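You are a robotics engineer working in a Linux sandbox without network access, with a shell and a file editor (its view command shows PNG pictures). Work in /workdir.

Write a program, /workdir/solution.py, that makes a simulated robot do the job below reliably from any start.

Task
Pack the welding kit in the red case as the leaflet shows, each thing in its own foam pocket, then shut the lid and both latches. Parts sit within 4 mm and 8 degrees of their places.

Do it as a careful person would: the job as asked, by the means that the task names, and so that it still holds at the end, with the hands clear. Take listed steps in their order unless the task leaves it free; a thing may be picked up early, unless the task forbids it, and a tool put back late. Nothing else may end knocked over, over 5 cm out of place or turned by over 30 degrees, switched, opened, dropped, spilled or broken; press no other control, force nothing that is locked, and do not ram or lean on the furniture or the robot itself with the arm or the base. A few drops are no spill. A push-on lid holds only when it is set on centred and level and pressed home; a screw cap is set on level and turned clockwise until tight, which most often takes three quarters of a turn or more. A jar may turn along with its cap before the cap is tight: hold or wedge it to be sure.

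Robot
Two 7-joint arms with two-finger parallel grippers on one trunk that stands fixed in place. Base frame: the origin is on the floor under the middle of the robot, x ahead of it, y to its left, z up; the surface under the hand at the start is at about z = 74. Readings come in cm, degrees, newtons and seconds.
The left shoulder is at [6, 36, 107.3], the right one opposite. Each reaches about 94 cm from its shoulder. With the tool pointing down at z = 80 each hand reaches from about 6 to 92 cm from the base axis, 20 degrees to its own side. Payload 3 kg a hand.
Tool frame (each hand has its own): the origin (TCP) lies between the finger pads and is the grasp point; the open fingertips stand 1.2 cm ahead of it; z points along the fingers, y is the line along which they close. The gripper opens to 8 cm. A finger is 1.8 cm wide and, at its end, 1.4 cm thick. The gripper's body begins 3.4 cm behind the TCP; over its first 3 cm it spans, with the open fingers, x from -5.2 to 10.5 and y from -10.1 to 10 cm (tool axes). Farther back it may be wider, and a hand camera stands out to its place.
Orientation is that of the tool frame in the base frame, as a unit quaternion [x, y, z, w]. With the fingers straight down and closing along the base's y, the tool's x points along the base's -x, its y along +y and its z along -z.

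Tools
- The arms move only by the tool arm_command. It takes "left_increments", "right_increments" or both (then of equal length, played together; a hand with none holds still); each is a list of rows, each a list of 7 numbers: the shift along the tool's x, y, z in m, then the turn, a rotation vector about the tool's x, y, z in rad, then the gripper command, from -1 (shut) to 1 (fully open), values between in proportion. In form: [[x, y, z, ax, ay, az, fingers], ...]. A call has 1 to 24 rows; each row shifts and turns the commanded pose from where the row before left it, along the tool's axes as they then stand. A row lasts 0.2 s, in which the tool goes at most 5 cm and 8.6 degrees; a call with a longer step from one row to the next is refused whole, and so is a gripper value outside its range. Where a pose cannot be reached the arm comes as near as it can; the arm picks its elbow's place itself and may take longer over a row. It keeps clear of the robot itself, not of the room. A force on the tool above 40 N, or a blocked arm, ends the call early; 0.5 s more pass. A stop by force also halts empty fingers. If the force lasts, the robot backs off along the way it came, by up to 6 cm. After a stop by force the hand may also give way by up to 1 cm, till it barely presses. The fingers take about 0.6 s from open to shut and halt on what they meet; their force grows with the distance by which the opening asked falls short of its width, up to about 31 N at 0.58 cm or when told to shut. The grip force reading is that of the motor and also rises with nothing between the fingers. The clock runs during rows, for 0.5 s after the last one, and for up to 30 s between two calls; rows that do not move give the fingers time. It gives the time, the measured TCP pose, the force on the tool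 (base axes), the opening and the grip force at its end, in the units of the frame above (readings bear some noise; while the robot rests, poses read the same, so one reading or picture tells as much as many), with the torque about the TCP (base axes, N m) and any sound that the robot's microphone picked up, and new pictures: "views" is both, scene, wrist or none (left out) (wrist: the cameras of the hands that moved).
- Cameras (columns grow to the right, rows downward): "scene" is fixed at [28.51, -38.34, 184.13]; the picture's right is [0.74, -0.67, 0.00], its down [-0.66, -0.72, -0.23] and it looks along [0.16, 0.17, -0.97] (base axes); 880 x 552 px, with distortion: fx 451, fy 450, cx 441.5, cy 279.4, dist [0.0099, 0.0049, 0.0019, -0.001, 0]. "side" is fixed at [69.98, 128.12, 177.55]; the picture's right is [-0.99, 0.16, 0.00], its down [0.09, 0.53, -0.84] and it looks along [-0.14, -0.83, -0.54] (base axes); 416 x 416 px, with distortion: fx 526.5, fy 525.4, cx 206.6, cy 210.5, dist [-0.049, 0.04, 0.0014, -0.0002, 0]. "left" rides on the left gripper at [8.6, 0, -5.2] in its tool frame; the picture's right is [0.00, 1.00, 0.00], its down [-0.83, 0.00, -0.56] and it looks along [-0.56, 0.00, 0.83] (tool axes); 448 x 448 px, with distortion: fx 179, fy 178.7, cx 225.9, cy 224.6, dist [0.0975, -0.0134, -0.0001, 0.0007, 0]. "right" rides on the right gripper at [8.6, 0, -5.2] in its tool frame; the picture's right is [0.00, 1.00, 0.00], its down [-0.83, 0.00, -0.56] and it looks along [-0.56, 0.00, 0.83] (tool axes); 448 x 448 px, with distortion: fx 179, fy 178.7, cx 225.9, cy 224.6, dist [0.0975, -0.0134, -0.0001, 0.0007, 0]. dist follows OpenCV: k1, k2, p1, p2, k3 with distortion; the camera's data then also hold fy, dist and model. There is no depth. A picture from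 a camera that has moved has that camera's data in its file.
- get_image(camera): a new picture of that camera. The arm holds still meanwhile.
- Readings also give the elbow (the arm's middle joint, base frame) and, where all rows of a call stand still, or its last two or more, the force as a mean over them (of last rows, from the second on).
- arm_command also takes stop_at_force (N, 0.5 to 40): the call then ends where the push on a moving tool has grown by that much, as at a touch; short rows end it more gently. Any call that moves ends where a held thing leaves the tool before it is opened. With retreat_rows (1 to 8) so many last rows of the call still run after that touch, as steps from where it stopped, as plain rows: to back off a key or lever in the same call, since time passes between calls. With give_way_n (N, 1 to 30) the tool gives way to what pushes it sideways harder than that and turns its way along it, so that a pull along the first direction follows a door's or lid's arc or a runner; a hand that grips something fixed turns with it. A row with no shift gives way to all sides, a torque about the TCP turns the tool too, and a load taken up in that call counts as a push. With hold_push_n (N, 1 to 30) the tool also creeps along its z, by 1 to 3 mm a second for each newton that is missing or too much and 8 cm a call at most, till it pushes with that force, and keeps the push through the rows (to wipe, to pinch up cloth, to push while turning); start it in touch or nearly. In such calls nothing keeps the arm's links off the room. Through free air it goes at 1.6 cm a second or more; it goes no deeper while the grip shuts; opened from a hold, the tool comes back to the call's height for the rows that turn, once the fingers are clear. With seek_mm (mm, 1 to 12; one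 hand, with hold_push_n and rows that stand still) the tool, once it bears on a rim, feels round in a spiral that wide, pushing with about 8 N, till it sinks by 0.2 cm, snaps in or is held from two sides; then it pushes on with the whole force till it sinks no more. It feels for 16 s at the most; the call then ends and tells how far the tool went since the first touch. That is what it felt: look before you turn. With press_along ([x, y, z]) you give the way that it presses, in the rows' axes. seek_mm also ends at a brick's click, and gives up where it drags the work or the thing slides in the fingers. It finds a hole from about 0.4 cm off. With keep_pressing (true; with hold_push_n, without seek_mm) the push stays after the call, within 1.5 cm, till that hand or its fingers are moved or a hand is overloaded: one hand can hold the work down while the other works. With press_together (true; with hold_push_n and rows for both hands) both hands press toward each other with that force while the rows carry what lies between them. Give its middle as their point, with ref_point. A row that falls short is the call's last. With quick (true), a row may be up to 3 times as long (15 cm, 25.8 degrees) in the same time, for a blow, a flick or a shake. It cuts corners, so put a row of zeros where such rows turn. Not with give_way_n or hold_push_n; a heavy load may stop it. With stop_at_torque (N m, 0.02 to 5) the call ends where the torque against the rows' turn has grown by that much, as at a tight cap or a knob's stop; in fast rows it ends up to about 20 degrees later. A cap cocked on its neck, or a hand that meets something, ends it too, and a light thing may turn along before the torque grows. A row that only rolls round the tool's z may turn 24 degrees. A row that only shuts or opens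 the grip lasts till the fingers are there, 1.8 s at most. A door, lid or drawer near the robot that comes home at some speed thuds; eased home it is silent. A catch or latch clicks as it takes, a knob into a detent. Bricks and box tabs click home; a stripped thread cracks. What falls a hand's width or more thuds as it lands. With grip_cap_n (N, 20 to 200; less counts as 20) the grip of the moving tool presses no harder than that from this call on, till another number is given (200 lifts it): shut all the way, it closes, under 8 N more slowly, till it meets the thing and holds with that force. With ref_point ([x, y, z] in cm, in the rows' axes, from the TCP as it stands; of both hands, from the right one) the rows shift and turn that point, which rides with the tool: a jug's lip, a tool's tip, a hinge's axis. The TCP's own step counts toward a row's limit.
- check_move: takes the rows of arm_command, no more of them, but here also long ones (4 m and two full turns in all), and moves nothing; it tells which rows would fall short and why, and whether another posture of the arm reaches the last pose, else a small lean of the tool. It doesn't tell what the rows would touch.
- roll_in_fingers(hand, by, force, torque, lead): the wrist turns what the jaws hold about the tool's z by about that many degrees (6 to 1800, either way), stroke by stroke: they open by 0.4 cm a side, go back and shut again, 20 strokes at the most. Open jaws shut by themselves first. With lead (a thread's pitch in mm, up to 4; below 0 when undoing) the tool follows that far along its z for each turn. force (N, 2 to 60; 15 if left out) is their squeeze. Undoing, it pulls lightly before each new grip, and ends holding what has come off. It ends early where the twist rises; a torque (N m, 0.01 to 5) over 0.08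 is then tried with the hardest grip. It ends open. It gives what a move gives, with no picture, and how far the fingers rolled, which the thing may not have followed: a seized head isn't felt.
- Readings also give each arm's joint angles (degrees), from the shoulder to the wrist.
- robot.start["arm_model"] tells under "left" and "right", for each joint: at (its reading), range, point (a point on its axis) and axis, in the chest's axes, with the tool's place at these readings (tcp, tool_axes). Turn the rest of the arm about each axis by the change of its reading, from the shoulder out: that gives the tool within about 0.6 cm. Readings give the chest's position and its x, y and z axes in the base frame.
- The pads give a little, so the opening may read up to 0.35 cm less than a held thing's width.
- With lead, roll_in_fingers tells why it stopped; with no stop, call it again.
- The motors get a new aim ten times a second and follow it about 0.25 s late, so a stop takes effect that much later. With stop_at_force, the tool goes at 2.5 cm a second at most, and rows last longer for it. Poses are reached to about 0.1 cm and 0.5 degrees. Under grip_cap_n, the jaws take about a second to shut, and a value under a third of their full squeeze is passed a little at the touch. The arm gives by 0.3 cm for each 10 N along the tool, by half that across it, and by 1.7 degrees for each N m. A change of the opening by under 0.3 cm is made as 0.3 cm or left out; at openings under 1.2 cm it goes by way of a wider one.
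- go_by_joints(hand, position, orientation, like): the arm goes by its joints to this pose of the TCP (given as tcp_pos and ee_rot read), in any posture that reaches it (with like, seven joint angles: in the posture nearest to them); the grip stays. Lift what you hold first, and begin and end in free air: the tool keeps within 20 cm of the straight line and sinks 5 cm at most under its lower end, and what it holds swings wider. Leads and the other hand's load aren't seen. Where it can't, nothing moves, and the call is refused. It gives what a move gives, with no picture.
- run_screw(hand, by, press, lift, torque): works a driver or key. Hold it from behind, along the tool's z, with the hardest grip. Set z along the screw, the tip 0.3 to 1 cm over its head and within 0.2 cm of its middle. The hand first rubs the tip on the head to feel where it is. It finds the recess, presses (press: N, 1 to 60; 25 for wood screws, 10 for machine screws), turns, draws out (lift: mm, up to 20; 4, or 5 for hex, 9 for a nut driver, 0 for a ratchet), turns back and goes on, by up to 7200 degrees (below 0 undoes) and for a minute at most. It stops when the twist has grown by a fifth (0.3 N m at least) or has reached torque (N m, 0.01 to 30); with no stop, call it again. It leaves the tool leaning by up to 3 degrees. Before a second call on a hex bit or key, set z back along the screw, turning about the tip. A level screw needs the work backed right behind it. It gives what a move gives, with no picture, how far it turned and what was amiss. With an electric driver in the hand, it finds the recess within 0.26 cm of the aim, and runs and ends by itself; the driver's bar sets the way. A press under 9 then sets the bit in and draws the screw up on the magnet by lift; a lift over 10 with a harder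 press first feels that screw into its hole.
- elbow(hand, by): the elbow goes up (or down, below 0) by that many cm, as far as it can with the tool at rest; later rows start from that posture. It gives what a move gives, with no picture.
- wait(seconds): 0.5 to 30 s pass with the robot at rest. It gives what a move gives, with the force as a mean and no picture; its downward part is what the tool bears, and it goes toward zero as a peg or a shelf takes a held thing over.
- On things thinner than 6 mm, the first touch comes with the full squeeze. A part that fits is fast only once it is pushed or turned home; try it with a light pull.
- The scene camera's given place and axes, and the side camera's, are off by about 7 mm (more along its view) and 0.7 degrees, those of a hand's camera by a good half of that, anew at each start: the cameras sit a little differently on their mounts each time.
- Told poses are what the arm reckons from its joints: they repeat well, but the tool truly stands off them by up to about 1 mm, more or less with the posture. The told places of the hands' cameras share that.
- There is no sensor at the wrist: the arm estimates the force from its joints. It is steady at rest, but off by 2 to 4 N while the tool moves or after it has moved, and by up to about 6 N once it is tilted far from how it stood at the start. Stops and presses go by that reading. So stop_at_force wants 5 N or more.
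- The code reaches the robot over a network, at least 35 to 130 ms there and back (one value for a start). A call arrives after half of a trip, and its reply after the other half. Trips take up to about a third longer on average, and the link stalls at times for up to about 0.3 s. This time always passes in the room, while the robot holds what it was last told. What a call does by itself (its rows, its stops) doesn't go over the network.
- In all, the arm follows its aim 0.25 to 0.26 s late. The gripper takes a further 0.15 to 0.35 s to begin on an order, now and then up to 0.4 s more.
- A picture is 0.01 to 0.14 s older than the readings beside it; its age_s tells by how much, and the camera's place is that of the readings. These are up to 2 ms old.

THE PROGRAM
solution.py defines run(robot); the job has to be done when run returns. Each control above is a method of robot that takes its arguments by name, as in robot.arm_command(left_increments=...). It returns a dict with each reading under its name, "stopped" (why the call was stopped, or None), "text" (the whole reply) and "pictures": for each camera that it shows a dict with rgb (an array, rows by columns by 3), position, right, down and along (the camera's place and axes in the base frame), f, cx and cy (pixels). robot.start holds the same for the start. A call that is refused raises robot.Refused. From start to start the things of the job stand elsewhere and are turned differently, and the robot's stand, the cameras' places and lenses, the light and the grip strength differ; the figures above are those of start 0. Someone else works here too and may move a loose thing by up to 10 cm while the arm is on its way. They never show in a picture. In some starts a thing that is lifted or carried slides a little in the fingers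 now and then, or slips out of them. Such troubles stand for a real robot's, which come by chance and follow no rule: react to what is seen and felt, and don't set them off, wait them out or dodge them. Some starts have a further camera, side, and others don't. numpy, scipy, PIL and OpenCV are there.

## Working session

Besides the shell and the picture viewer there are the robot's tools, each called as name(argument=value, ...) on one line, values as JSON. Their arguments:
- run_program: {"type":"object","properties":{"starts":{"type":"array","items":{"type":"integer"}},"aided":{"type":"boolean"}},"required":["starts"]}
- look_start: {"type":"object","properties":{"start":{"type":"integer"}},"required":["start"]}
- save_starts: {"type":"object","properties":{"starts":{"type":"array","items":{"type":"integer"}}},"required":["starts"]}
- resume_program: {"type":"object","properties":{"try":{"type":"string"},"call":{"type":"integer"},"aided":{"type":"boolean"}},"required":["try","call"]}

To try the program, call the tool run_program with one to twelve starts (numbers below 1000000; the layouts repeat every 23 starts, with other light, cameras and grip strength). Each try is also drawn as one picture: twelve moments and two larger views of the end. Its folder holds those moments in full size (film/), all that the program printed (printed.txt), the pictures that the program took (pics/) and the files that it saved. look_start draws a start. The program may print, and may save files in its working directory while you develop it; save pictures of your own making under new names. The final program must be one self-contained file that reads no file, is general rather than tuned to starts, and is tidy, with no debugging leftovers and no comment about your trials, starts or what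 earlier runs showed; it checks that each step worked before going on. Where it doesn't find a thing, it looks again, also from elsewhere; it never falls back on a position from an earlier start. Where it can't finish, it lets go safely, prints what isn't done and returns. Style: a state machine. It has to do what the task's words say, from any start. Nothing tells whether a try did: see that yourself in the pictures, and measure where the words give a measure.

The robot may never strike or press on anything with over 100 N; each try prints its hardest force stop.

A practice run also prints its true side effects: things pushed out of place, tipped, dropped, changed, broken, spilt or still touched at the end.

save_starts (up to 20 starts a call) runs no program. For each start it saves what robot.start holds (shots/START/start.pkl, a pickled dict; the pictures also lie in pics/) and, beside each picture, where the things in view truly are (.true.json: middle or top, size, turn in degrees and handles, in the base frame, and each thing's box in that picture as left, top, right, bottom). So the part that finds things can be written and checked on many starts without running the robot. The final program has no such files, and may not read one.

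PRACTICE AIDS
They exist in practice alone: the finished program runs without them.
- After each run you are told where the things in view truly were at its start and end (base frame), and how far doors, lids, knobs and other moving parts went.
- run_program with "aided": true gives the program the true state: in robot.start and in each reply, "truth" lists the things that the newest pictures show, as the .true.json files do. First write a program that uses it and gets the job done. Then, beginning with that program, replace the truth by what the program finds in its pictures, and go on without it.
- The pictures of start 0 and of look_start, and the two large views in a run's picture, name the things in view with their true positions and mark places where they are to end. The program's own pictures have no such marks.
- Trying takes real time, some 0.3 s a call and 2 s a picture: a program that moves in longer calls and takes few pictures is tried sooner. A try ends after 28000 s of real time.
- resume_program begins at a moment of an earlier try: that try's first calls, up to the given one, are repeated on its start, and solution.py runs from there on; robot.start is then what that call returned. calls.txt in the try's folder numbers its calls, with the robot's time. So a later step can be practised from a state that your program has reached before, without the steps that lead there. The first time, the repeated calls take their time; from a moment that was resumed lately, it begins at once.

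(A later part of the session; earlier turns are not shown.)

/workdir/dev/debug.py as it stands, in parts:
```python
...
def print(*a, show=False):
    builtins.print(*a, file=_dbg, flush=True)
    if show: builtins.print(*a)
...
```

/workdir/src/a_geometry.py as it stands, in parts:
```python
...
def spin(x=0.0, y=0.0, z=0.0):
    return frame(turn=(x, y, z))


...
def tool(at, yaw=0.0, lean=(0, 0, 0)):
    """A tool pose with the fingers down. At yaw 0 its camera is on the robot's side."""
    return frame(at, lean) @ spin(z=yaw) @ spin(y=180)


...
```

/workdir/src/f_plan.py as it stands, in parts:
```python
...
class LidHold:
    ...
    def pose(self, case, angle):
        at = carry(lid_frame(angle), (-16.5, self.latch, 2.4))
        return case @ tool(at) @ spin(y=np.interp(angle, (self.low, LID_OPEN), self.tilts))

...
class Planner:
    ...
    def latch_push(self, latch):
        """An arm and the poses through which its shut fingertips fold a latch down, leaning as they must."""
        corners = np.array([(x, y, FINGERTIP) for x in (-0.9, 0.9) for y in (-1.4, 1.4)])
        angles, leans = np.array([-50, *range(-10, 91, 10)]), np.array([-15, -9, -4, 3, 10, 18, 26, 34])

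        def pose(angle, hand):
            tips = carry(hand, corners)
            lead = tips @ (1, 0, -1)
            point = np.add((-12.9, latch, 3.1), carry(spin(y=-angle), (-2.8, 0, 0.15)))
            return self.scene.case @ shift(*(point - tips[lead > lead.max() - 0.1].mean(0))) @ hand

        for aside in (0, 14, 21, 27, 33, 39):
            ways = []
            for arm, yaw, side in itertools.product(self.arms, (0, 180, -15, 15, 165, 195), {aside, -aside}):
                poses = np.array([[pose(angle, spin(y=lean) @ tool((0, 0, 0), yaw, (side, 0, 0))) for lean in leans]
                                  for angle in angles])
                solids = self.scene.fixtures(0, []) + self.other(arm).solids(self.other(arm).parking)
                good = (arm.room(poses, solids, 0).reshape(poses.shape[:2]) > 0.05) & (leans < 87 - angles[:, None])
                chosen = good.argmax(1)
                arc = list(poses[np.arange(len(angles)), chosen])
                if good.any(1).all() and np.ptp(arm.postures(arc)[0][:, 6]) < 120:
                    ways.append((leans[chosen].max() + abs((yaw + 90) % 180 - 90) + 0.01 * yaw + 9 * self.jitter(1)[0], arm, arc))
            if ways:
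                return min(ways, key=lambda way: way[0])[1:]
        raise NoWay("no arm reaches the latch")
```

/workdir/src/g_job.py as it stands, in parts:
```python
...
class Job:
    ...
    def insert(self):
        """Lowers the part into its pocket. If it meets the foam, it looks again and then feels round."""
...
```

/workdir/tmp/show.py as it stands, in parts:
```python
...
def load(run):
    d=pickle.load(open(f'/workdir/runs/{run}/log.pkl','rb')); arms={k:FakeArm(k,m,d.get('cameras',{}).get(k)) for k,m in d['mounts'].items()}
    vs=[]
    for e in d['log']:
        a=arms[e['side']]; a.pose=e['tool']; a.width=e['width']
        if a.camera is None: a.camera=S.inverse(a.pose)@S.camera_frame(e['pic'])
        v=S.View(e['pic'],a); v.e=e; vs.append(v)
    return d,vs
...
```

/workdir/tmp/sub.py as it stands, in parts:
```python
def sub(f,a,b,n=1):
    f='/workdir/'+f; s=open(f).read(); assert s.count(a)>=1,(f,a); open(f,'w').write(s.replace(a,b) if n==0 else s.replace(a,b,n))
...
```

```bash
cd /workdir; sed -n 261,510p src/g_job.py; cat dev/debug.py
```

```text
            scene.forget(part)
        raise Setback(f"the {kind.name} cannot be reached")

    def search(self):
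        """Looks for the next part: round where it went missing, behind the lid and all over the bench."""
        scene, kind, turn = self.scene, self.pocket.kind, self.visits[State.SEARCH]
        lost_at, self.lost_at = self.lost_at, None
        if lost_at is not None:
            middle = carry(inverse(scene.bench), lost_at)[:2]
            self.scan([middle], 22)
            if scene.missing(kind):
                self.scan(middle + 8 * circle(4)[:, :2], 17)
            return State.CHOOSE
        if turn % 3 == 0:
            scene.mistakes.clear()
        if self.hold:
            self.scan_behind_lid([kind], 16, 10 * (turn % 4))
        if scene.missing(kind):
            self.set_lid(None)
            self.scan(self.BENCH_POINTS + self.planner.chance.uniform(-4, 4, 2), 18, oblique=10 * (turn % 3))
            self.scan_behind_lid([kind], 16, 10 * (turn % 4))
        return State.CHOOSE

    def inspect(self):
        """Looks at the chosen part from near by, to see that it is there and is what it seemed."""
        arm, part, views = self.plan.arm, self.plan.part, []
        for oblique in (0, 30):
            views.append(self.look_at([arm], carry(part.pose, (*part.kind.grips[0].at[:2], part.kind.height / 2)),
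                                      10 + 0.8 * part.kind.radius, facing=part.pose @ self.plan.grasp.before,
                                      oblique=oblique))
            kind, found = self.scene.identify(views[-1:], part)
            note(self, "inspect", found, part.pose, kind)
            if found.agreement > 0.45:
                break
        else:
            return self.lose(part, views)
        same = kind is part.kind and apart(found.pose, part.pose)[0] < 0.3
        self.scene.confirm(part, kind, found.pose, views[-1:])
        return State.PICK if same and self.plan.direct else State.CHOOSE

    def pull(self):
        """Draws a part out of a tight place by pressing on it."""
        arm, part = self.plan.arm, self.plan.part
        if not self.approach():
            return State.INSPECT
        at, lifted, hover = self.plan.grasp.way(part.pose)
        arm.move(hover, lifted, step=0.5, stop_at_force=8)
        arm.move(at, step=0.1)
        arm.travel(shift(*self.plan.pull) @ at, step=0.3, stop_at_force=15)
        part.pose = shift(*(arm.pose - at)[:2, 3]) @ part.pose
        arm.move(*self.plan.grasp.way(part.pose)[1:], step=0.5)
        return State.CHOOSE

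    def pick(self):
        arm, part, grasp = self.plan.arm, self.plan.part, self.plan.grasp
        if not self.approach():
            return State.INSPECT
        at, lifted, hover = grasp.way(part.pose)
        arm.move(hover, lifted, at, step=0.5, stop_at_force=8)
        in_tool = inverse(arm.pose) @ at @ inverse(grasp.after)
        arm.grip(0)
        if not grasp.width - 0.45 < arm.width < grasp.span + 0.25:
            closed = arm.width
            arm.grip(self.plan.opening)
            arm.move(lifted, hover, step=1)
            raise Setback(f"the fingers closed to {closed} cm on the {part.kind.name}")
        self.scene.loose.remove(part)
        arm.load = Load(part.kind, shift(y=-(in_tool @ grasp.after)[1, 3]) @ in_tool, arm.width)
        turn = 0.1 if not part.kind.repeat else 2 if grasp.plain else 8
        found = self.fit_load(arm, arm.look(), (0.02 if grasp.plain else 0.3, 0.1, 0.05, 0.3, 0.1, turn))
        arm.load.pose, arm.load.agreement = found.pose, found.agreement
        arm.move(lifted, hover, step=1)
        return State.INSERT if self.plan.direct else State.SET_DOWN

    def set_down(self):
        """Puts the part on a free spot of the bench, from which it can be packed."""
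        arm = self.plan.arm
        load = arm.load
        spot = self.planner.resting_place(arm, load, arm.pose, self.hold)
        if spot is None and self.hold:
            self.set_lid(None)
            spot = self.planner.resting_place(arm, load, arm.pose)
        if spot is None:
            raise Setback(f"there is no place to set the {load.kind.name} down")
        self.go(arm, held(load).way(spot)[2])
        self.follow_slide(arm, arm.look())
        at, lifted, hover = held(load).way(spot)
        arm.move(hover, lifted, step=0.5, stop_at_force=8)
        arm.travel(shift(z=-0.1) @ at, step=0.05, stop_at_force=5)
        note(self, "set", arm, at)
        self.scene.loose.append(Part(load.kind, spot, staged=True))
        arm.release(0.8)
        arm.move(lifted, hover, step=1)
        return State.CHOOSE

    def insert(self):
        """Lowers the part into its pocket. If it meets the foam, it looks again and then feels round."""
        arm, scene, pocket = self.plan.arm, self.scene, self.pocket
        load, depth = arm.load, pocket.kind.depth
        cost, seat = self.planner.insertions(arm, [held(load)], pocket, 0)[0]
        if np.isinf(cost):
            return State.SET_DOWN
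        low, high = seat[2, 3], depth + Planner.PLACE_HOVER

        def over(height, aside=(0, 0, 0)):
            return shift(*aside[:2], height - low) @ scene.case @ pocket.pose @ seat @ inverse(load.pose)

        self.set_lid(None)
        self.go(arm, over(high))
        for pecks in (self.PECKS[:1], self.PECKS):
            view = arm.look()
            self.follow_slide(arm, view)
            self.update_case(view, moved(arm.pose @ load.pose, load.kind.solids))
            arm.move(over(high), over(depth + 0.4), step=1, stop_at_force=10)
            for aside in pecks:
                arm.move(over(depth + 0.25, aside), step=0.3)
                stopped = arm.travel(over(low or -0.2, aside), step=0.08, stop_at_force=6)
                note(self, "down", arm, over(0), stopped, low)
                if arm.pose[2, 3] - over(0)[2, 3] < max(low + 0.12, depth - 0.5):
                    arm.release(Planner.RELEASE)
                    scene.packed[pocket] = pocket.pose @ spin(z=heading(seat))
                    self.doubtful = pocket
                    arm.move(shift(z=high - low) @ arm.aim, step=1)
                    return State.CHECK
                arm.move(over(depth + 0.25, aside), step=0.3)
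            arm.move(over(high), step=1)
        print(f"INSERT: the {pocket.kind.name} does not go in")
        return State.SET_DOWN

    def check(self):
        pocket, arm = self.doubtful, self.plan.arm
        if not (self.sits_well(pocket, [arm.look()]) or self.sits_well(pocket, [self.look_at(
                [arm], carry(self.scene.case @ pocket.pose, (0, 0, 2)), 11 + 0.8 * pocket.kind.radius, oblique=20)])):
            return State.PRESS
        return self.accept()

    def accept(self):
        self.doubtful = None
        if len(self.scene.packed) > self.most_packed:
            self.most_packed = len(self.scene.packed)
            self.visits.clear()
            self.planner.whim = 0.0
        return State.CHOOSE

    def press(self):
        """Presses a doubtful part down and feels how high it stands. If that is wrong, it is to be packed anew."""
        scene, pocket = self.scene, self.doubtful
        if pocket.kind is WELDER:
            return self.accept()
        arm, on_top, opening = self.planner.touch(pocket)
        arm.grip(opening)
        self.go(arm, shift(z=4) @ on_top)
        arm.travel(shift(z=2) @ on_top, step=0.5, stop_at_force=6)
        arm.travel(shift(z=-0.3) @ on_top, step=0.08, stop_at_force=8)
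        proud = arm.pose[2, 3] - on_top[2, 3]
        note(self, "proud", proud)
        arm.move(shift(z=4) @ on_top, step=1)
        if abs(proud) < 0.22:
            return self.accept()
        seat, self.doubtful = scene.case @ scene.packed.pop(pocket), None
        if proud > 0:
            scene.loose.append(Part(pocket.kind, shift(z=max(proud, pocket.kind.depth / 2)) @ seat))
        return State.CHOOSE

    def review(self):
        """Makes sure that everything is still in its pocket."""
        self.set_lid(None)
        views = [self.look_at(self.arms, carry(self.scene.case, (-1, y, 0)), 19, oblique=10) for y in (11, 0, -11)]
        self.update_case(views[1])
        for pocket in POCKETS:
            if not self.sits_well(pocket, views) and pocket not in self.visits:
                self.visits[pocket] += 1
                self.doubtful = pocket
                return State.PRESS
        return State.SHUT

    def shut(self):
        hold, scene = self.planner.shutting_hold(), self.scene
        self.take_lid(hold)
        self.swing_lid(6)
        hold.arm.travel(hold.pose(scene.case, 1.5), step=0.15, stop_at_force=8)
        gap = hold.arm.pose[2, 3] - hold.pose(scene.case, 2)[2, 3]
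        note(self, "gap", gap)
        if gap > 0.6:
            raise Setback("the lid does not go all the way down")
        scene.lid = 0
        self.resume = State.LATCH
        self.leave_lid()
        return State.LATCH

    def latch(self):
        """Folds a latch down with the shut fingertips until it clicks."""
        arm, arc = self.planner.latch_push(self.unlatched[0])
        arm.grip(0)
        self.go(arm, arc[0])
        arm.sounds = ""
        if not arm.travel(*arc, step=0.4, stop_at_force=20):
            further = 0.2 if "click" in arm.sounds else 0.5 + 0.15 * self.visits[State.LATCH]
            arm.travel(shift(*self.scene.case[:3, 0] * further) @ arc[-1], step=0.1, stop_at_force=10)
        clicked = "click" in arm.sounds
        arm.move(*arc[int(np.argmin([apart(pose, arm.aim)[0] for pose in arc]))::-1], step=1)
        self.unlatched = self.unlatched[1:] + ([] if clicked else self.unlatched[:1])
        return State.LATCH if self.unlatched else State.FINISH

    def recover(self):
        """Takes stock of what the hands hold, backs them off, and looks again at the case and its lid."""
        if not self.planner:
            return self.resume
        scene = self.scene
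        self.planner.whim += 1.0
        if self.hold and not self.hold.firm:
            self.leave_lid()
        elif self.hold:
            scene.lid = self.hold.angle(scene.case)
            self.park(self.planner.other(self.hold.arm))
            self.swing_lid(self.hold.low or 20)
        for arm in self.arms:
            if arm.load and not arm.holds_load:
                self.lost_at, arm.load = arm.pose[:3, 3], None
            if not (self.hold and self.hold.arm is arm):
                arm.travel(self.planner.retreat(arm), step=0.5, stop_at_force=10)
        if not self.hold and self.resume is State.CHOOSE:
            view = self.look_at(self.free_arms(), carry(scene.case, (-2, 0, 0)), 28, oblique=15)
            scene.lid = 0 if scene.shows_lid_shut(view) else LID_OPEN
            if scene.lid:
                self.update_case(view)
        if any(arm.load for arm in self.arms):
            return State.SET_DOWN
        return State.PRESS if self.doubtful else self.resume

    def finish(self):
        """Lets go of whatever is held, takes the hands away and says what is not done."""
        steps = [self.set_down] if any(arm.load for arm in self.arms) else []
        steps += [lambda: self.set_lid(None)] if self.hold else []
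        for step in steps + [lambda arm=arm: self.park(arm) for arm in self.arms if self.planner]:
            try:
                step()
            except (Setback, self.robot.Refused) as setback:
                print(f"FINISH: {setback}")
        undone = [f"pack the {pocket.kind.name}" for pocket in (self.scene.empty_pockets() if self.scene else POCKETS)]
        undone += ["shut the lid"] * (self.resume is not State.LATCH) + ["close a latch"] * len(self.unlatched)
        print("Not done: " + ", ".join(undone) if undone else "The kit is packed, the lid shut and both latches closed.")


def run(robot):
    Job(robot).run()


# ---- development only: notes and logs
import pickle, time, os
np.set_printoptions(suppress=True, precision=2, linewidth=170)
LOG = dict(log=[], notes=[])
import builtins
_dbg = open('debug.txt', 'w')
def print(*a, show=False):
    builtins.print(*a, file=_dbg, flush=True)
    if show: builtins.print(*a)
_look = Arm.look
def _logged_look(self):
    v = _look(self); r = self.reply
    pic = {k: x for k, x in r['pictures'][self.side].items()}
    LOG['log'].append(dict(side=self.side, pic=pic, tool=self.pose, width=self.width, truth=r.get('truth'), time=r['time'], load=self.load and (self.load.kind.name, self.load.pose.copy())))
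    return v
Arm.look = _logged_look
def _delta(a, b):
    return f"d{(a[:3,3]-b[:3,3])} r{Rotation.from_matrix(a[:3,:3]@b[:3,:3].T).as_rotvec(degrees=True).round(1)}"
def note(job, what, *a):
    t = max(arm.reply['time'] for arm in job.arms); n = len(LOG['log']) - 1
    if isinstance(what, State):
        extra = ''
        if what in (State.INSPECT, State.PICK, State.PULL):
            p = job.plan; g = p.part.pose @ p.grasp.before
            extra = f"{p.part.kind.name} {carry(inverse(job.scene.bench),p.part.pose[:3,3])[:2].round(1)} {p.arm.side} yaw{np.degrees(np.arctan2(-g[0,1]-g[1,0],g[1,1]-g[0,0])):.0f} slant{slant(g):.0f} skew{apart(p.grasp.before,p.grasp.after)[1]:.0f} open{p.opening:.1f} lid{job.scene.lid} {'direct' if p.direct else ''} {'' if p.pull is None else p.pull}"
        if what is State.CHOOSE and job.scene and len(job.scene.loose) != getattr(job, '_n', 0) - 1:
            extra = ' '.join(f"{p.kind.name.replace(' ','')[:9]}{tuple(carry(inverse(job.scene.bench),p.pose[:3,3])[:2].round().astype(int).tolist())+((round(heading(p.pose)),) if p.kind.repeat else ())}".replace(' ','') for p in job.scene.loose)
        if what is State.CHOOSE: job._n = len(job.scene.loose)
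        print(f"[{t:.0f}s cpu{time.process_time():.0f} call{CALLS[0]}] {what.name} {extra}")
    elif a and isinstance(a[0], Fit):
        f = a[0]; ref = a[1]
        if what == 'load': text = _delta(inverse(a[3]) @ f.pose, inverse(a[3]) @ ref)
        else: text = _delta(f.pose, ref)
        print(f"   #{n} {what} {f.agreement:.2f} n{f.count} {text}" + (f" z{f.pose[2,3]:.2f}" if what != 'load' else ''))
        LOG['notes'].append((n, what, f.pose, a[2].name if len(a) > 2 else None, job.scene and job.scene.case.copy()))
    elif a and isinstance(a[0], Arm):
        print(f"   {what} {_delta(a[0].pose, a[1])} F{a[0].force} w{a[0].width} q{a[0].angles.round()} {a[2:]}")
    else:
        print('  ', what, *a)
CALLS = [0]
class Counting:
    def __init__(s, r): s.r = r
    def __getattr__(s, k):
        f = getattr(s.r, k)
        if k in ('start', 'Refused'): return f
        def call(**kw):
            CALLS[0] += 1; out = f(**kw)
            heard = [l for l in out['text'].split('\n') if 'heard' in l]
            if heard or out.get('stopped'): print(f"      call{CALLS[0]} {k}", heard, out.get('stopped'))
            return out
        return call
def script(job): job.run()
def run(robot):
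    job = Job(Counting(robot))
    try: script(job)
    finally:
        LOG.update(case=job.scene and job.scene.bench, mounts={a.side: a.mount for a in job.arms}, cameras={a.side: a.camera for a in job.arms})
        print('mounts', [(a.mount[:3,3], turn_of(a.mount)) for a in job.arms])
        pickle.dump(LOG, open('log.pkl', 'wb'))
```

```bash
cd /workdir; cat tmp/sub.py; cat tmp/fake.py; cat tmp/allfake.sh; cat dev/k3.py
```

```text
def sub(f,a,b,n=1):
    f='/workdir/'+f; s=open(f).read(); assert s.count(a)>=1,(f,a); open(f,'w').write(s.replace(a,b) if n==0 else s.replace(a,b,n))
def between(f,a,b,new):
    f='/workdir/'+f; s=open(f).read(); i=s.index(a); j=s.index(b,i) if b else len(s); open(f,'w').write(s[:i]+new+s[j:])
"""kinematic fake robot; vision is replaced by the truth"""
import sys,os; sys.path.insert(0,'/workdir/tmp')
k=int(sys.argv[1]); seed=int(sys.argv[2]) if len(sys.argv)>2 else 0
os.makedirs(f'/workdir/tmp/fake/{k}',exist_ok=True); os.chdir(f'/workdir/tmp/fake/{k}')
from feas import *
from scipy.spatial.transform import Rotation as Ro
W,karms,_=setup(k,seed); K={a.side:a for a in karms}; W.held={}
class Robot:
    class Refused(Exception): pass
    def __init__(s): s.start=pickle.load(open(f'/workdir/shots/{k}/start.pkl','rb')); s.t=0; s.sw=0
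    def reply(s,text=''):
        r=dict(stopped=None,text=text,time=s.t,pictures={})
        for n,a in K.items():
            r.update({n+'_tcp_pos':a.pose[:3,3],n+'_ee_rot':Ro.from_matrix(a.pose[:3,:3]).as_quat(),n+'_width':a.width,n+'_contact_force':[0,0,0],n+'_joint angles':a.angles})
        return r
    def arm_command(s,grip_cap_n=None,**kw):
        n='left' if 'left_increments' in kw else 'right'; a=K[n]; rows=kw[n+'_increments']; text=''
        for r in rows:
            assert np.linalg.norm(r[:3])<=.05 and np.degrees(np.linalg.norm(r[3:6]))<8.6
            a.pose=a.pose@S.frame(np.array(r[:3])*100,np.degrees(r[3:6])); s.t+=.2
        s.t+=.6; op=(rows[-1][6]+1)*4
        if any(any(r[:6]) for r in rows):
            an,ok=a.postures([a.pose]); a.angles=an[0]
            if not ok[0]: S.print('  !! out of reach',n,an[0].round())
        if grip_cap_n:
            if op>0.01:
                if n in W.held:
                    p,rel=W.held.pop(n); p.pose=a.pose@rel
                    if p.pose[2,3]<74.3: p.pose[2,3]=74; W.loose.append(p)
                a.width=op
            elif grip_cap_n==20: a.width=3.0
            elif a.pose[2,3]<79:
                pl=job.plan; p=min(W.loose,key=lambda p:S.apart(p.pose,pl.part.pose)[0]); W.loose.remove(p); W.held[n]=(p,S.inverse(pl.grasp.after)); a.width=pl.grasp.width-.1
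            else: a.width=0
        if job.resume is S.State.LATCH: text='heard: click'
        return s.reply(text)
    def go_by_joints(s,hand,position,orientation,like):
        a=K[hand]; P=a.chain(np.linspace(a.angles,like,20))[2][:,:3,3]; lo=min(a.pose[2,3],position[2])
        d=S.unit(P[-1]-P[0]); off=np.linalg.norm((P-P[0])-np.clip((P-P[0])@d,0,np.linalg.norm(P[-1]-P[0]))[:,None]*d,axis=1).max()
        if off>20 or P[:,2].min()<lo-5: S.print('  !! would refuse',off,lo-P[:,2].min())
        a.pose=S.frame(position,Ro.from_quat(orientation).as_rotvec(degrees=True)); a.angles=np.array(like); s.t+=3; s.sw+=1
        return s.reply()
class V:
    def __init__(s,arm): s.arm=arm; s.eye=S.carry(arm.pose,S.CAMERA_AT)
S.Arm.look=lambda s: V(s)
S.spot_case=lambda v: W.case
S.Scene.fit_case=lambda s,*a,**kw: S.Fit(W.case,1,100)
def near(p): return min([q for q in W.loose if q.kind is p.kind],key=lambda q:S.apart(p.pose,q.pose)[0])
def fit_part(s,views,p,*a):
    if getattr(p,'pulled',0): near(p).pose=p.pose
    return S.Fit(near(p).pose.copy(),1,100)
S.Scene.fit_part=fit_part
S.Scene.identify=lambda s,v,p:(p.kind,fit_part(s,v,p))
S.Scene.fit_packed=lambda s,v,po:S.Fit(s.case@s.packed[po],1,100)
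S.Scene.shows_lid_shut=lambda s,v:False
def detect(s,views):
    for p in W.loose:
        if not any(S.apart(p.pose,q.pose)[0]<1 for q in s.loose) and any(np.linalg.norm(v.eye-p.pose[:3,3])<30 and not S.hidden(s.fixtures(),v.eye,p.pose[None,:3,3]+(0,0,1.5)).any() for v in views): s.loose.append(S.Part(p.kind,p.pose.copy()))
S.Scene.detect=detect
S.Job.fit_load=lambda s,arm,*a:S.Fit(arm.load.pose,1,100)
_pull=S.Job.pull
def pull(s): s.plan.part.pulled=1; return _pull(s)
S.Job.pull=pull
_ex=S.Router.explore
def ex(s,e):
    t=time.process_time(); r=_ex(s,e)
    if not r or len(r)>4: pickle.dump((k,s.arm.side,s.arm.aim,s.arm.angles,s.arm.opening,s.arm.width,s.arm.load and (s.arm.load.kind.name,s.arm.load.pose,s.arm.load.width),s.solids,e),open(f'/workdir/tmp/fake/route_{k}_{S.CALLS[0]}.pkl','wb'))
    S.print('  !! explore',s.arm.side,r and len(r),round(time.process_time()-t),[S.carry(S.inverse(W.case),p[:3,3]).round() for p in s.arm.chain(np.array(e))[2]]); return r
S.Router.explore=ex
_sl=S.Job.take_lid; N=[0]
def tl(s,h): N[0]+=1; _sl(s,h)
S.Job.take_lid=tl
S.Fit.__str__=lambda s:''
r=Robot(); job=S.Job(S.Counting(r)); job.run()
T=open('debug.txt').read().split('\n'); bad=[l for l in T if '!!' in l or 'no look' in l or l[:4].isupper() and l[0]!='[']
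print(f"L{k} t{r.t:.0f} cpu{time.process_time():.0f} swings{r.sw} lid{N[0]} set{sum('] SET_DOWN' in l for l in T)}",T[-2][:60]); [print('   ',l[:150]) for l in bad[:7]]
cd /workdir/tmp; rm -f fk_*.txt; echo $@ | tr ' ' '\n' | OMP_NUM_THREADS=1 xargs -P2 -I{} sh -c 'timeout 900 python3 fake.py {} $SEED > fk_{}.txt 2>&1'; for k in $@; do tail -n 8 fk_$k.txt; done

def script(s):
    s.find_case(); s.calibrate(); R, L = s.arms; sc = s.scene
    DEPTH = [-16.5]
    LidHold.pose = lambda h, case, angle: case @ tool(carry(lid_frame(angle), (DEPTH[0], h.latch, 2.4))) @ spin(y=np.interp(angle, (h.low, LID_OPEN), h.tilts))
    def cycle(hold, squeeze, depth, back=True):
        DEPTH[0] = depth; arm = hold.arm; print('CYCLE', arm.side, hold.latch, hold.tilts, hold.low, squeeze, depth)
        s.update_case(s.look_at([arm], carry(sc.case, (-3, hold.latch / 2, 0)), 18))
        pinch = hold.pose(sc.case, LID_OPEN); arm.grip(5.5); s.go(arm, pinch @ shift(z=-4)); arm.move(pinch, stop_at_force=10)
        arm.grip(0, squeeze); s.hold = hold; arm.look(); f0 = arm.force.copy()
        for a in (6,):
            s.swing_lid(a); print('  ', a, 'F', arm.force - f0, 'w', arm.width, 'T', arm.reply[arm.side + '_ft_torque'])
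        arm.look(); print('   pic', len(LOG['log']) - 1)
        for a in (4, 2, 1, 0, -1):
            st = arm.travel(hold.pose(sc.case, a), step=.2); print('  ', a, 'F', arm.force - f0, st, arm.width)
            if arm.force[2] - f0[2] > 8: break
        arm.look()
        s.leave_lid(); sc.lid = 0
    hold = s.planner.lid_holds((0,))[0]; cycle(hold, 20, -16.5, False); arm = hold.arm; arm.look()
    for latch, arm in zip(LATCHES, (R, L)):
        other = s.planner.other(arm); hinge = np.array((-12.9, latch, 3.1))
        def at(angle, extra=0, tilt=-15):
            p = hinge + carry(spin(y=-angle), (-3.5, 0, 0.15 - extra))
            return sc.case @ tool(p) @ spin(y=tilt) @ shift(0.9, 0, -FINGERTIP)
        print('LATCH', arm.side, arm.postures([at(a) for a in (0, 45, 90)]))
        if not arm.postures([at(a) for a in (0, 45, 90)])[1].all(): arm = other
        arm.grip(0); s.go(arm, shift(z=5) @ at(0)); arm.look(); arm.move(at(-10)); f0 = arm.force.copy()
        for a, e in ((0, 0), (15, 0), (30, 0), (45, 0), (60, 0), (70, 0), (80, 0), (90, 0), (90, .3), (90, .6), (90, .9)):
            st = arm.travel(at(a, e), step=.2); print('  ', a, e, 'F', arm.force - f0, st, 'tip', carry(inverse(sc.case) @ arm.pose, (-.9, 0, 1.2)))
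            if a in (30, 60, 80) or e == .6: arm.look()
            if np.linalg.norm(arm.force - f0) > 25: break
        arm.move(shift(x=-2) @ arm.aim); arm.move(shift(z=8) @ arm.aim); arm.grip(8); arm.look(); print('   pic', len(LOG['log']) - 1)
    for y in (-11, 11):
        for yaw in (0, 90, 180):
            try: s.look_at([R, L], carry(sc.case, (-13, y, 2)), 14, facing=tool((0, 0, 0), yaw), oblique=40); print('   pic', len(LOG['log']) - 1)
            except Setback as e: print(e)
```

```bash
cd /workdir; python3 - <<'E'
import sys; sys.path.insert(0,'tmp')
from sub import *
sub('src/f_plan.py',"        def pose(angle, hand):","        def pose(angle, hand, radius):")
sub('src/f_plan.py',"(-2.8, 0, 0.15)","(-radius, 0, 0.15)")
sub('src/f_plan.py',"        for aside in (0, 14, 21, 27, 33, 39):\n","        for radius, aside in itertools.product((2.8, 2.4), (0, 14, 21, 27, 33, 39)):\n")
sub('src/f_plan.py',"""                poses = np.array([[pose(angle, spin(y=lean) @ tool((0, 0, 0), yaw, (side, 0, 0))) for lean in leans]
                                  for angle in angles])""","""                hand = tool((0, 0, 0), yaw, (side, 0, 0))
                poses = np.array([[pose(angle, spin(y=lean) @ hand, radius) for lean in leans] for angle in angles])""")
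sub('src/g_job.py',"""        arm, arc = self.planner.latch_push(self.unlatched[0])
""","""        self.unlatched.reverse()
        arm, arc = self.planner.latch_push(self.unlatched[-1])
""")
sub('src/g_job.py',"""        self.unlatched = self.unlatched[1:] + ([] if clicked else self.unlatched[:1])
""","""        if clicked:
            self.unlatched.pop()
""")
E
./build.sh dev/debug.py; python3 - <<'E'
import pickle,numpy as np
L=pickle.load(open('/workdir/tmp/layouts.pkl','rb'))
print(type(L), (list(L.items())[0] if isinstance(L,dict) else L[0]).__repr__()[:600])
E
sed -n 1,60p tmp/feas.py
```

```text
<class 'dict'> (0, {'case': array([[ 9.99999706e-01,  7.56176601e-04, -1.27187929e-04,
         4.65813702e+01],
       [-7.55998632e-04,  9.99998743e-01,  1.39353792e-03,
        -1.94105429e+01],
       [ 1.28241530e-04, -1.39344135e-03,  9.99999021e-01,
         7.61212105e+01],
       [ 0.00000000e+00,  0.00000000e+00,  0.00000000e+00,
         1.00000000e+00]]), 'things': [{'name': 'finished welder with tied flex', 'centre': [44.7, -55.5, 76.9], 'size': [29.2, 10.4, 5.8], 'yaw': 179.0, 'tilt': 0, 'foot_top_z': [74.0, 79.9]}, {'name': 'small cup die', 'centre': [54.6, 12.8, 75.5], 'size': [3.2, 3.2, 3.1]
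import sys; sys.path.insert(0,'/workdir/tmp')
from show import *
import time
np.set_printoptions(suppress=True,precision=1)
L=pickle.load(open('/workdir/tmp/layouts.pkl','rb'))
KEYS={1:(18.3,-32.2,65),2:(20.7,-17,-76),3:(19.6,-26.6,-73),4:(18.8,-25,-73),5:(18.3,-25,-81),6:(28,-15,-146),8:(21,-32,11),9:(21.8,-16.3,-25),11:(19,-14,-89),12:(19,-8,10),13:(20,-28,0),16:(18,-30,-54),17:(24,-28,-10),18:(22,-22,16),19:(19,-34,28),20:(13.4,-26.3,-90),22:(24,-32,8)}
class R: pass
def kind_of(n):
    for k in S.KIT:
        if k.name in n: return k
def setup(k,seed=0):
    r=R(); r.start=pickle.load(open(f'/workdir/shots/{k}/start.pkl','rb')); arms=[S.Arm(r,'right'),S.Arm(r,'left')]
    c=L[k]['case']; sc=S.Scene(S.frame((c[0,3],c[1,3],76.18),(0,0,S.heading(c))))
    for t in L[k]['things']:
        kd=kind_of(t['name'])
        if kd is not S.KEY: sc.loose.append(S.Part(kd,S.frame((*t['centre'][:2],74),(0,0,t['yaw']))))
    rng=np.random.default_rng(k+seed)
    while True:
        u,v,y=KEYS[k] if k in KEYS and not seed else (rng.uniform(15,32),rng.uniform(-22,10),rng.uniform(-180,180))
        p=sc.case@S.frame((u,v,-2.18),(0,0,y))
        if k in KEYS and not seed or S.distance(sc.fixtures()[1:]+sc.things(),S.carry(p,S.KEY.shell)).min()>1.5: break
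    sc.loose.append(S.Part(S.KEY,p))
    return sc,arms,S.Planner(sc,arms)
def yaw(p): return np.degrees(np.arctan2(-p[0,1]-p[1,0],p[1,1]-p[0,0]))*-1
if __name__=='__main__':
  for k in map(int,sys.argv[1:]):
    sc,arms,pl=setup(k); t0=time.time()
    out=[f"L{k} "+' '.join(f"{h.arm.side[0]}{h.latch:.0f}/{h.low}" for h in pl.lid_holds())]
    for pocket in S.POCKETS:
        ps=[p for p in sc.loose if p.kind is pocket.kind]
        if not ps: continue
        for p in ps:
            t=time.time(); pk=pl.pick(p,pocket)
            if pk: break
        uv=S.carry(S.inverse(sc.case),p.pose[:3,3])
        nm=''.join(w[:3] for w in p.kind.name.split()[:2])
        if pk is None: out.append(f"!!{nm}({uv[0]:.0f},{uv[1]:.0f},{S.heading(p.pose):.0f})")
        elif not pk.direct:
            g=pk.grasp; sk=S.apart(g.before,g.after)[1]
            out.append(f"{nm}({uv[0]:.0f},{uv[1]:.0f}){pk.arm.side[0]}"+('L' if pk.hold else '')+f"t{S.slant(g.after):.0f}"+(f's{sk:.0f}' if sk>1 else '')+(f' PULL{pk.pull[:2]}' if pk.pull is not None else ''))
        sc.loose.remove(p); sc.packed[pocket]=pocket.pose
    print(' '.join(out),round(time.time()-t0),flush=True)
```

run_program(starts=[12,0,5], aided=true)

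```text
start 12: the program ran to its end; ended at 1132 s after 618 calls; force stops 2, the hardest at 42 N; side effects: none; picture: runs/020_start12/film.png
truly, at the start (base frame, cm): finished welder with tied flex middle [47.9, -45.1, 76.9], turned 177.0 degrees; small cup die middle [46.1, 17.6, 75.5], turned -43.0 degrees; small nose die middle [46.6, 26.8, 75.7], turned -76.0 degrees; medium cup die middle [65.9, 2.7, 75.6], turned -102.0 degrees; medium nose die middle [29.5, 14.8, 75.8], turned -57.0 degrees; large cup die middle [28.2, -3.0, 75.7], turned -119.0 degrees; large nose die middle [29.5, 22.9, 75.9], turned -77.0 degrees; die bolt middle [39.8, 15.6, 75.6], turned -143.0 degrees; die bolt middle [51.1, 26.7, 75.6], turned -108.0 degrees; die bolt middle [29.2, 33.2, 75.6], turned 171.0 degrees; white trial coupler middle [68.3, 37.3, 75.7], turned -166.0 degrees; white trial coupler middle [54.0, 34.5, 75.7], turned 6.0 degrees; blue stand foot middle [54.6, 19.6, 75.1], turned 117.0 degrees; blue stand foot middle [63.2, 27.4, 75.1], turned -97.0 degrees; yellow tape measure middle [28.9, -25.0, 75.3], turned -111.0 degrees; pipe marker middle [55.5, -32.8, 74.7], turned -103.0 degrees
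truly, at the end (base frame, cm): finished welder with tied flex middle [48.8, 3.4, 77.5], turned -95.0 degrees; small cup die middle [41.1, 16.5, 76.1], turned -68.0 degrees; small nose die middle [46.6, 26.8, 75.7], turned -76.0 degrees; medium cup die middle [65.9, 2.7, 75.6], turned -102.0 degrees; medium nose die middle [30.3, 18.0, 75.8], turned -81.0 degrees; large cup die middle [27.8, -2.7, 75.7], turned -118.0 degrees; large nose die middle [29.5, 22.9, 75.9], turned -77.0 degrees; die bolt middle [40.3, 21.8, 74.5], turned -157.0 degrees; die bolt middle [51.1, 26.7, 75.6], turned -108.0 degrees; die bolt middle [29.2, 33.2, 75.6], turned 171.0 degrees; white trial coupler middle [68.3, 37.3, 75.7], turned -166.0 degrees; white trial coupler middle [54.0, 34.5, 75.7], turned 6.0 degrees; blue stand foot middle [54.2, 22.8, 75.1], turned 123.0 degrees; blue stand foot middle [63.2, 27.4, 75.1], turned -97.0 degrees; yellow tape measure middle [28.9, -25.0, 75.3], turned -111.0 degrees; pipe marker middle [55.5, -32.8, 74.7], turned -103.0 degrees

start 0: the program ran to its end; ended at 1039 s after 549 calls; force stops 0; side effects: none; picture: runs/020_start0/film.png
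truly, at the start (base frame, cm): finished welder with tied flex middle [44.7, -55.5, 76.9], turned 179.0 degrees; small cup die middle [54.6, 12.8, 75.5], turned -18.0 degrees; small nose die middle [27.8, 17.7, 75.7], turned 136.0 degrees; medium cup die middle [68.0, 7.4, 75.6], turned 143.0 degrees; medium nose die middle [30.3, 6.5, 75.8], turned 162.0 degrees; large cup die middle [65.6, 23.6, 75.7], turned -96.0 degrees; large nose die middle [37.2, 8.1, 75.9], turned -159.0 degrees; die bolt middle [28.9, -8.3, 75.6], turned -85.0 degrees; die bolt middle [32.8, 21.6, 75.6], turned -173.0 degrees; die bolt middle [49.8, 12.8, 75.6], turned 63.0 degrees; white trial coupler middle [46.3, 22.7, 75.7], turned -27.0 degrees; white trial coupler middle [49.1, 6.4, 75.7], turned -142.0 degrees; blue stand foot middle [58.5, 5.4, 75.1], turned -30.0 degrees; blue stand foot middle [62.9, -3.7, 75.1], turned -110.0 degrees; yellow tape measure middle [31.0, -43.3, 75.3], turned -111.0 degrees; pipe marker middle [51.0, -45.2, 74.7], turned 112.0 degrees
truly, at the end (base frame, cm): finished welder with tied flex middle [51.4, -15.9, 77.5], turned -91.0 degrees; small cup die middle [42.9, -3.4, 76.1], turned 32.0 degrees; small nose die middle [27.8, 17.7, 75.7], turned 136.0 degrees; medium cup die middle [68.0, 7.4, 75.6], turned 143.0 degrees; medium nose die middle [30.3, 6.5, 75.8], turned 162.0 degrees; large cup die middle [65.6, 23.6, 75.7], turned -96.0 degrees; large nose die middle [37.2, 8.1, 75.9], turned -159.0 degrees; die bolt middle [27.6, -6.5, 74.5], turned 164.0 degrees; die bolt middle [32.8, 21.6, 75.6], turned -173.0 degrees; die bolt middle [49.8, 12.8, 75.6], turned 63.0 degrees; white trial coupler middle [46.3, 22.7, 75.7], turned -27.0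 degrees; white trial coupler middle [49.1, 6.4, 75.7], turned -142.0 degrees; blue stand foot middle [58.5, 5.4, 75.1], turned -30.0 degrees; blue stand foot middle [62.9, -3.7, 75.1], turned -110.0 degrees; yellow tape measure middle [31.0, -43.3, 75.3], turned -111.0 degrees; pipe marker middle [51.0, -45.2, 74.7], turned 112.0 degrees

start 5: the program ran to its end; ended at 1563 s after 794 calls; force stops 0; side effects: none; picture: runs/020_start5/film.png
truly, at the start (base frame, cm): finished welder with tied flex middle [42.9, -43.0, 76.9], turned -180.0 degrees; small cup die middle [28.3, 4.0, 75.5], turned -32.0 degrees; small nose die middle [35.2, 16.5, 75.7], turned -155.0 degrees; medium cup die middle [52.2, 24.0, 75.6], turned 24.0 degrees; medium nose die middle [53.9, 17.0, 75.8], turned 155.0 degrees; large cup die middle [39.7, 23.1, 75.7], turned -109.0 degrees; large nose die middle [68.6, 26.1, 75.9], turned 161.0 degrees; die bolt middle [30.6, 28.1, 75.6], turned -33.0 degrees; die bolt middle [36.9, 37.7, 75.6], turned -172.0 degrees; die bolt middle [30.5, 19.5, 75.6], turned 98.0 degrees; white trial coupler middle [61.8, 24.0, 75.7], turned 60.0 degrees; white trial coupler middle [42.5, 13.7, 75.7], turned -9.0 degrees; blue stand foot middle [65.9, 8.5, 75.1], turned -6.0 degrees; blue stand foot middle [49.1, 30.3, 75.1], turned -162.0 degrees; yellow tape measure middle [30.3, -33.3, 75.3], turned 71.0 degrees; pipe marker middle [73.0, -18.2, 74.7], turned -145.0 degrees
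truly, at the end (base frame, cm): finished welder with tied flex middle [48.9, -6.2, 77.5], turned -89.0 degrees; small cup die middle [28.3, 4.0, 75.5], turned -32.0 degrees; small nose die middle [35.2, 16.5, 75.7], turned -155.0 degrees; medium cup die middle [52.2, 24.0, 75.6], turned 24.0 degrees; medium nose die middle [53.9, 17.0, 75.8], turned 155.0 degrees; large cup die middle [39.7, 23.1, 75.7], turned -109.0 degrees; large nose die middle [68.6, 26.1, 75.9], turned 161.0 degrees; die bolt middle [30.6, 28.1, 75.6], turned -33.0 degrees; die bolt middle [36.9, 37.7, 75.6], turned -172.0 degrees; die bolt middle [30.5, 19.5, 75.6], turned 98.0 degrees; white trial coupler middle [61.8, 24.0, 75.7], turned 60.0 degrees; white trial coupler middle [42.5, 13.7, 75.7], turned -9.0 degrees; blue stand foot middle [65.9, 8.5, 75.1], turned -6.0 degrees; blue stand foot middle [49.1, 30.3, 75.1], turned -162.0 degrees; yellow tape measure middle [30.3, -33.3, 75.3], turned 71.0 degrees; pipe marker middle [73.0, -18.2, 74.7], turned -145.0 degrees
```

```bash
cd /workdir/runs; cut -c1-230 020_start12/debug.txt | head -120
```

```text
[0s cpu1 call0] FIND_CASE 
   #0 spot 0.88 n1092 d[ 0.23  0.12 -0.01] r[-0.   0.  -0.2] z76.17
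[8s cpu1 call4] CALIBRATE 
   #6 calibrate 0.97 n5165 d[0. 0. 0.] r[0. 0. 0.] z76.18
   #12 calibrate 0.97 n5381 d[0. 0. 0.] r[0. 0. 0.] z76.18
[54s cpu8 call31] SURVEY 
   #26 case 1.00 n784 d[ 0.08 -0.05 -0.02] r[ 0.1 -0.1  0.1] z76.16
   #30 case 0.98 n827 d[-0.08 -0.11  0.02] r[-0.2  0.1  0.1] z76.19
[231s cpu41 call116] CHOOSE welder(1,-36,177) woodenblo(-10,39,0) tapemeasu(-18,-16,-111) standfoot(8,29,117) standfoot(17,36,83) marker(9,-24,-104) coupler(22,46) coupler(7,44) smallnose(0,36) smallcupd(0,27) mediumnos(-17,24) la
[231s cpu41 call116] INSPECT welder [  1.4 -36.2] right yaw-93 slant0 skew0 open7.4 lid12 direct 
   #34 inspect 0.83 n193 d[ 0.01 -0.02 -0.  ] r[ 0.  -0.   0.3] z74.01
[241s cpu41 call120] PICK welder [  1.4 -36.2] right yaw-93 slant0 skew0 open7.4 lid12 direct 
   #35 hover 0.82 n361 d[ 0.02 -0.03 -0.04] r[ 0.  -0.1  0. ] z73.98
   #35 last 0.78 n165 d[ 0.01 -0.01  0.  ] r[ 0. -0.  0.] z73.98
   #36 load 0.75 n95 d[ 0.01  0.07 -0.02] r[ 0.3 -0.  -0.1]
[252s cpu42 call127] INSERT 
   #37 load 0.67 n95 d[ 0. -0. -0.] r[-0. -0.  0.]
   #37 case 0.99 n392 d[ 0.16  0.02 -0.02] r[ 0.1 -0.   0. ] z76.17
   down d[0.01 0.02 0.04] r[ 0.2 -0.1  0. ] F[-0.8 -1.1  4.1] w6.14 q[ 36.  31.   1. 123.  -1.  26.  37.] (False, np.float64(0.0))
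[292s cpu42 call145] CHECK 
   #38 check 0.82 n120 d[ 0.05  0.04 -0.01] r[ 0.3 -0.6  0.1] z74.56
[293s cpu42 call146] CHOOSE 
[293s cpu43 call146] INSPECT small cup die [-0.4 26.6] left yaw-0 slant0 skew0 open4.4 lid105.0 direct 
   #39 inspect 1.00 n84 d[-0.02  0.01 -0.  ] r[-0. -0.  3.] z74.07
[305s cpu44 call152] PICK small cup die [-0.4 26.6] left yaw3 slant0 skew0 open4.4 lid105.0 direct 
   #40 hover 0.92 n202 d[-0.  0. -0.] r[ 0. -0.  3.] z74.06
   #40 last 0.81 n118 d[ 0.02  0.01 -0.  ] r[-0.  -0.   0.1] z74.06
   #41 load 0.75 n80 d[ 0.01  0.01 -0.06] r[-0.  0. -0.]
      call159 arm_command [] stopped in row 5 (left hand): the held thing left the tool; the commanded pose is now the measured one
PICK: the small cup die has slipped out of the fingers
[317s cpu44 call159] RECOVER 
   #42 case 0.99 n726 d[-0.04  0.04 -0.03] r[ 0.1  0.  -0. ] z76.14
[331s cpu45 call167] CHOOSE 
[331s cpu45 call167] SEARCH 
[340s cpu46 call173] CHOOSE woodenblo(-10,39,0) tapemeasu(-18,-16,-111) standfoot(8,29,117) standfoot(17,36,83) marker(9,-24,-104) coupler(22,46) coupler(7,44) smallnose(0,36) mediumnos(-17,24) largecupd(-18,6) largenose(-17,32) b
[340s cpu47 call173] INSPECT small cup die [-0.4 26.7] left yaw-40 slant0 skew0 open4.4 lid105.0 direct 
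   #44 inspect 1.00 n84 d[0.01 0.02 0.  ] r[-0.  -0.   1.1] z74.00
[345s cpu47 call175] PICK small cup die [-0.4 26.7] left yaw-39 slant0 skew0 open4.4 lid105.0 direct 
   #45 hover 0.88 n202 d[-0.   -0.    0.01] r[-0.  -0.   2.5] z74.01
   #45 last 0.79 n118 d[ 0.   -0.02 -0.  ] r[-0.  -0.   1.2] z74.00
   #46 load 0.76 n82 d[0.02 0.01 0.  ] r[-0.  0.  0.]
[357s cpu48 call182] INSERT 
   #47 load 0.72 n82 d[ 0.  0. -0.] r[ 0.  0. -0.]
   #47 case 1.00 n291 d[-0.11  0.02  0.06] r[-0.1 -0.  -0.2] z76.19
      call188 arm_command [] stopped in row 2 (left hand): the force on the tool changed by as much as was asked; the commanded pose now lies on the row's line, as far along as the tool got
   down d[-0.02  0.02  0.02] r[ 0.2  0.2 -0. ] F[-0.9  0.1  0.2] w3.13 q[ 38.  23.   0. 140.  -0.  17. -22.] (True, np.float64(0.0))
[374s cpu48 call190] CHECK 
   #48 check 0.79 n77 d[-0.02  0.   -0.16] r[ 1.7  0.5 -0. ] z74.44
[374s cpu48 call191] CHOOSE 
[374s cpu48 call191] SEARCH 
   #62 case 0.99 n417 d[ 0.11 -0.07 -0.04] r[ 0.1 -0.   0.2] z76.15
   no look (24, -16) no camera gets a view of that place
   #65 case 0.99 n427 d[-0.2  -0.05  0.01] r[-0.1  0.  -0.2] z76.16
[544s cpu63 call286] CHOOSE woodenblo(-10,39,0) tapemeasu(-18,-16,-111) standfoot(8,29,117) standfoot(17,36,83) marker(9,-24,-104) coupler(22,46) coupler(7,44) smallnose(0,36) mediumnos(-17,24) largecupd(-18,6) largenose(-17,32) b
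[544s cpu63 call286] SEARCH 
   #72 case 0.99 n410 d[-0.11 -0.04 -0.01] r[0.1 0.  0.3] z76.16
   no look (24, -16) no camera gets a view of that place
      call331 go_by_joints ['heard: click'] stopped (right hand): the force on the tool passed its limit at 42 N (the readings are from after the stop); the commanded pose is now the measured one
SEARCH: the right arm did not get through (stopped (right hand): the force on the tool passed its limit at 42 N (the readings are from after the stop); the commanded pose is now the measured one)
[643s cpu71 call331] RECOVER 
   #75 case 0.99 n691 d[-0.21 -0.1  -0.02] r[-0.   0.  -0.3] z76.14
[652s cpu71 call337] CHOOSE woodenblo(-10,39,0) tapemeasu(-18,-16,-111) standfoot(8,29,117) standfoot(17,36,83) marker(9,-24,-104) coupler(22,46) coupler(7,44) smallnose(0,36) mediumnos(-17,24) largecupd(-18,6) largenose(-17,32) b
[652s cpu71 call337] SEARCH 
   #89 case 1.00 n394 d[ 0.01 -0.01 -0.01] r[-0.   0.  -0.1] z76.12
SEARCH: the latch is not between the fingers
[740s cpu81 call390] RECOVER 
   #90 case 0.99 n694 d[0.02 0.03 0.01] r[ 0.  -0.   0.1] z76.14
[752s cpu81 call398] CHOOSE woodenblo(-10,39,0) tapemeasu(-18,-16,-111) standfoot(8,29,117) standfoot(17,36,83) marker(9,-24,-104) coupler(22,46) coupler(7,44) smallnose(0,36) mediumnos(-17,24) largecupd(-18,6) largenose(-17,32) b
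[752s cpu81 call398] SEARCH 
   #104 case 1.00 n387 d[-0.06 -0.06  0.  ] r[-0.1  0.   0.1] z76.14
SEARCH: the latch is not between the fingers
[844s cpu91 call448] RECOVER 
   #105 case 1.00 n690 d[-0.07  0.01  0.  ] r[-0.1 -0.  -0.1] z76.14
[858s cpu91 call457] CHOOSE woodenblo(-10,39,0) tapemeasu(-18,-16,-111) standfoot(8,29,117) standfoot(17,36,83) marker(9,-24,-104) coupler(22,46) coupler(7,44) smallnose(0,36) mediumnos(-17,24) largecupd(-18,6) largenose(-17,32) b
[858s cpu91 call457] SEARCH 
   #119 case 0.99 n417 d[ 0.1  -0.01  0.02] r[ 0.2 -0.1  0.1] z76.16
   no look (24, -16) no camera gets a view of that place
      call520 arm_command ['heard: thud'] stopped in row 10 (right hand): the held thing left the tool; the commanded pose is now the measured one
SEARCH: the right arm did not get through (stopped in row 10 (right hand): the held thing left the tool; the commanded pose is now the measured one)
[970s cpu102 call520] RECOVER 
[982s cpu103 call528] CHOOSE woodenblo(-10,39,0) tapemeasu(-18,-16,-111) standfoot(8,29,117) standfoot(17,36,83) marker(9,-24,-104) coupler(22,46) coupler(7,44) smallnose(0,36) mediumnos(-17,24) largecupd(-18,6) largenose(-17,32) 
[982s cpu103 call528] SEARCH 
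      call539 arm_command [] stopped in row 10 (left hand): the held thing left the tool; the commanded pose is now the measured one
SEARCH: the left arm did not get through (stopped in row 10 (left hand): the held thing left the tool; the commanded pose is now the measured one)
[1008s cpu103 call539] RECOVER 
   #123 case 0.99 n675 d[-0.83 -0.07 -0.02] r[-0.   0.1 -1.6] z76.14
[1024s cpu104 call549] CHOOSE woodenblo(-10,39,0) tapemeasu(-18,-16,-111) standfoot(8,29,117) standfoot(17,36,83) marker(9,-24,-104) coupler(22,46) coupler(7,44) smallnose(0,36) mediumnos(-17,24) largecupd(-18,6) largenose(-17,32)
[1024s cpu104 call549] SEARCH 
      call560 go_by_joints [] stopped (right hand): the force on the tool passed its limit at 40 N (the readings are from after the stop); the commanded pose is now the measured one
SEARCH: the right arm did not get through (stopped (right hand): the force on the tool passed its limit at 40 N (the readings are from after the stop); the commanded pose is now the measured one)
[1038s cpu105 call560] RECOVER 
   #128 case 0.99 n696 d[0.02 0.21 0.  ] r[-0.1 -0.   0.2] z76.15
[1051s cpu106 call568] CHOOSE woodenblo(-10,39,0) tapemeasu(-18,-16,-111) standfoot(8,29,117) standfoot(17,36,83) marker(9,-24,-104) coupler(22,46) coupler(7,44) smallnose(0,36) mediumnos(-17,24) largecupd(-18,6) largenose(-17,32)
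[1051s cpu106 call568] SEARCH 
      call587 go_by_joints ['heard: thud'] None
   #142 case 0.02 n425 d[ 0.02 -0.02  0.05] r[-0.  -0.  -0.3] z76.19
   #142 case 0.03 n433 d[0.24 0.08 0.07] r[-0. -0. -1.] z76.21
SEARCH: the foam does not show where it was
[1122s cpu114 call611] RECOVER 
[1130s cpu115 call616] CHOOSE woodenblo(-10,39,0) tapemeasu(-18,-16,-111) standfoot(8,29,117) standfoot(17,36,83) marker(9,-24,-104) coupler(22,46) coupler(7,44) smallnose(0,36) mediumnos(-17,24) largecupd(-18,6) largenose(-17,32)
Not done: pack the medium cup die, pack the large cup die, pack the small nose die, pack the medium nose die, pack the large nose die, pack the coupler, pack the coupler, pack the bolt, pack the bolt, pack the bolt, pack the tape 
mounts [(array([-0.22, -0.1 ,  0.14]), array([-0.26,  0.25, -0.12])), (array([-0.55,  0.2 , -0.99]), array([-0.31,  0.15, -0.13]))]
```

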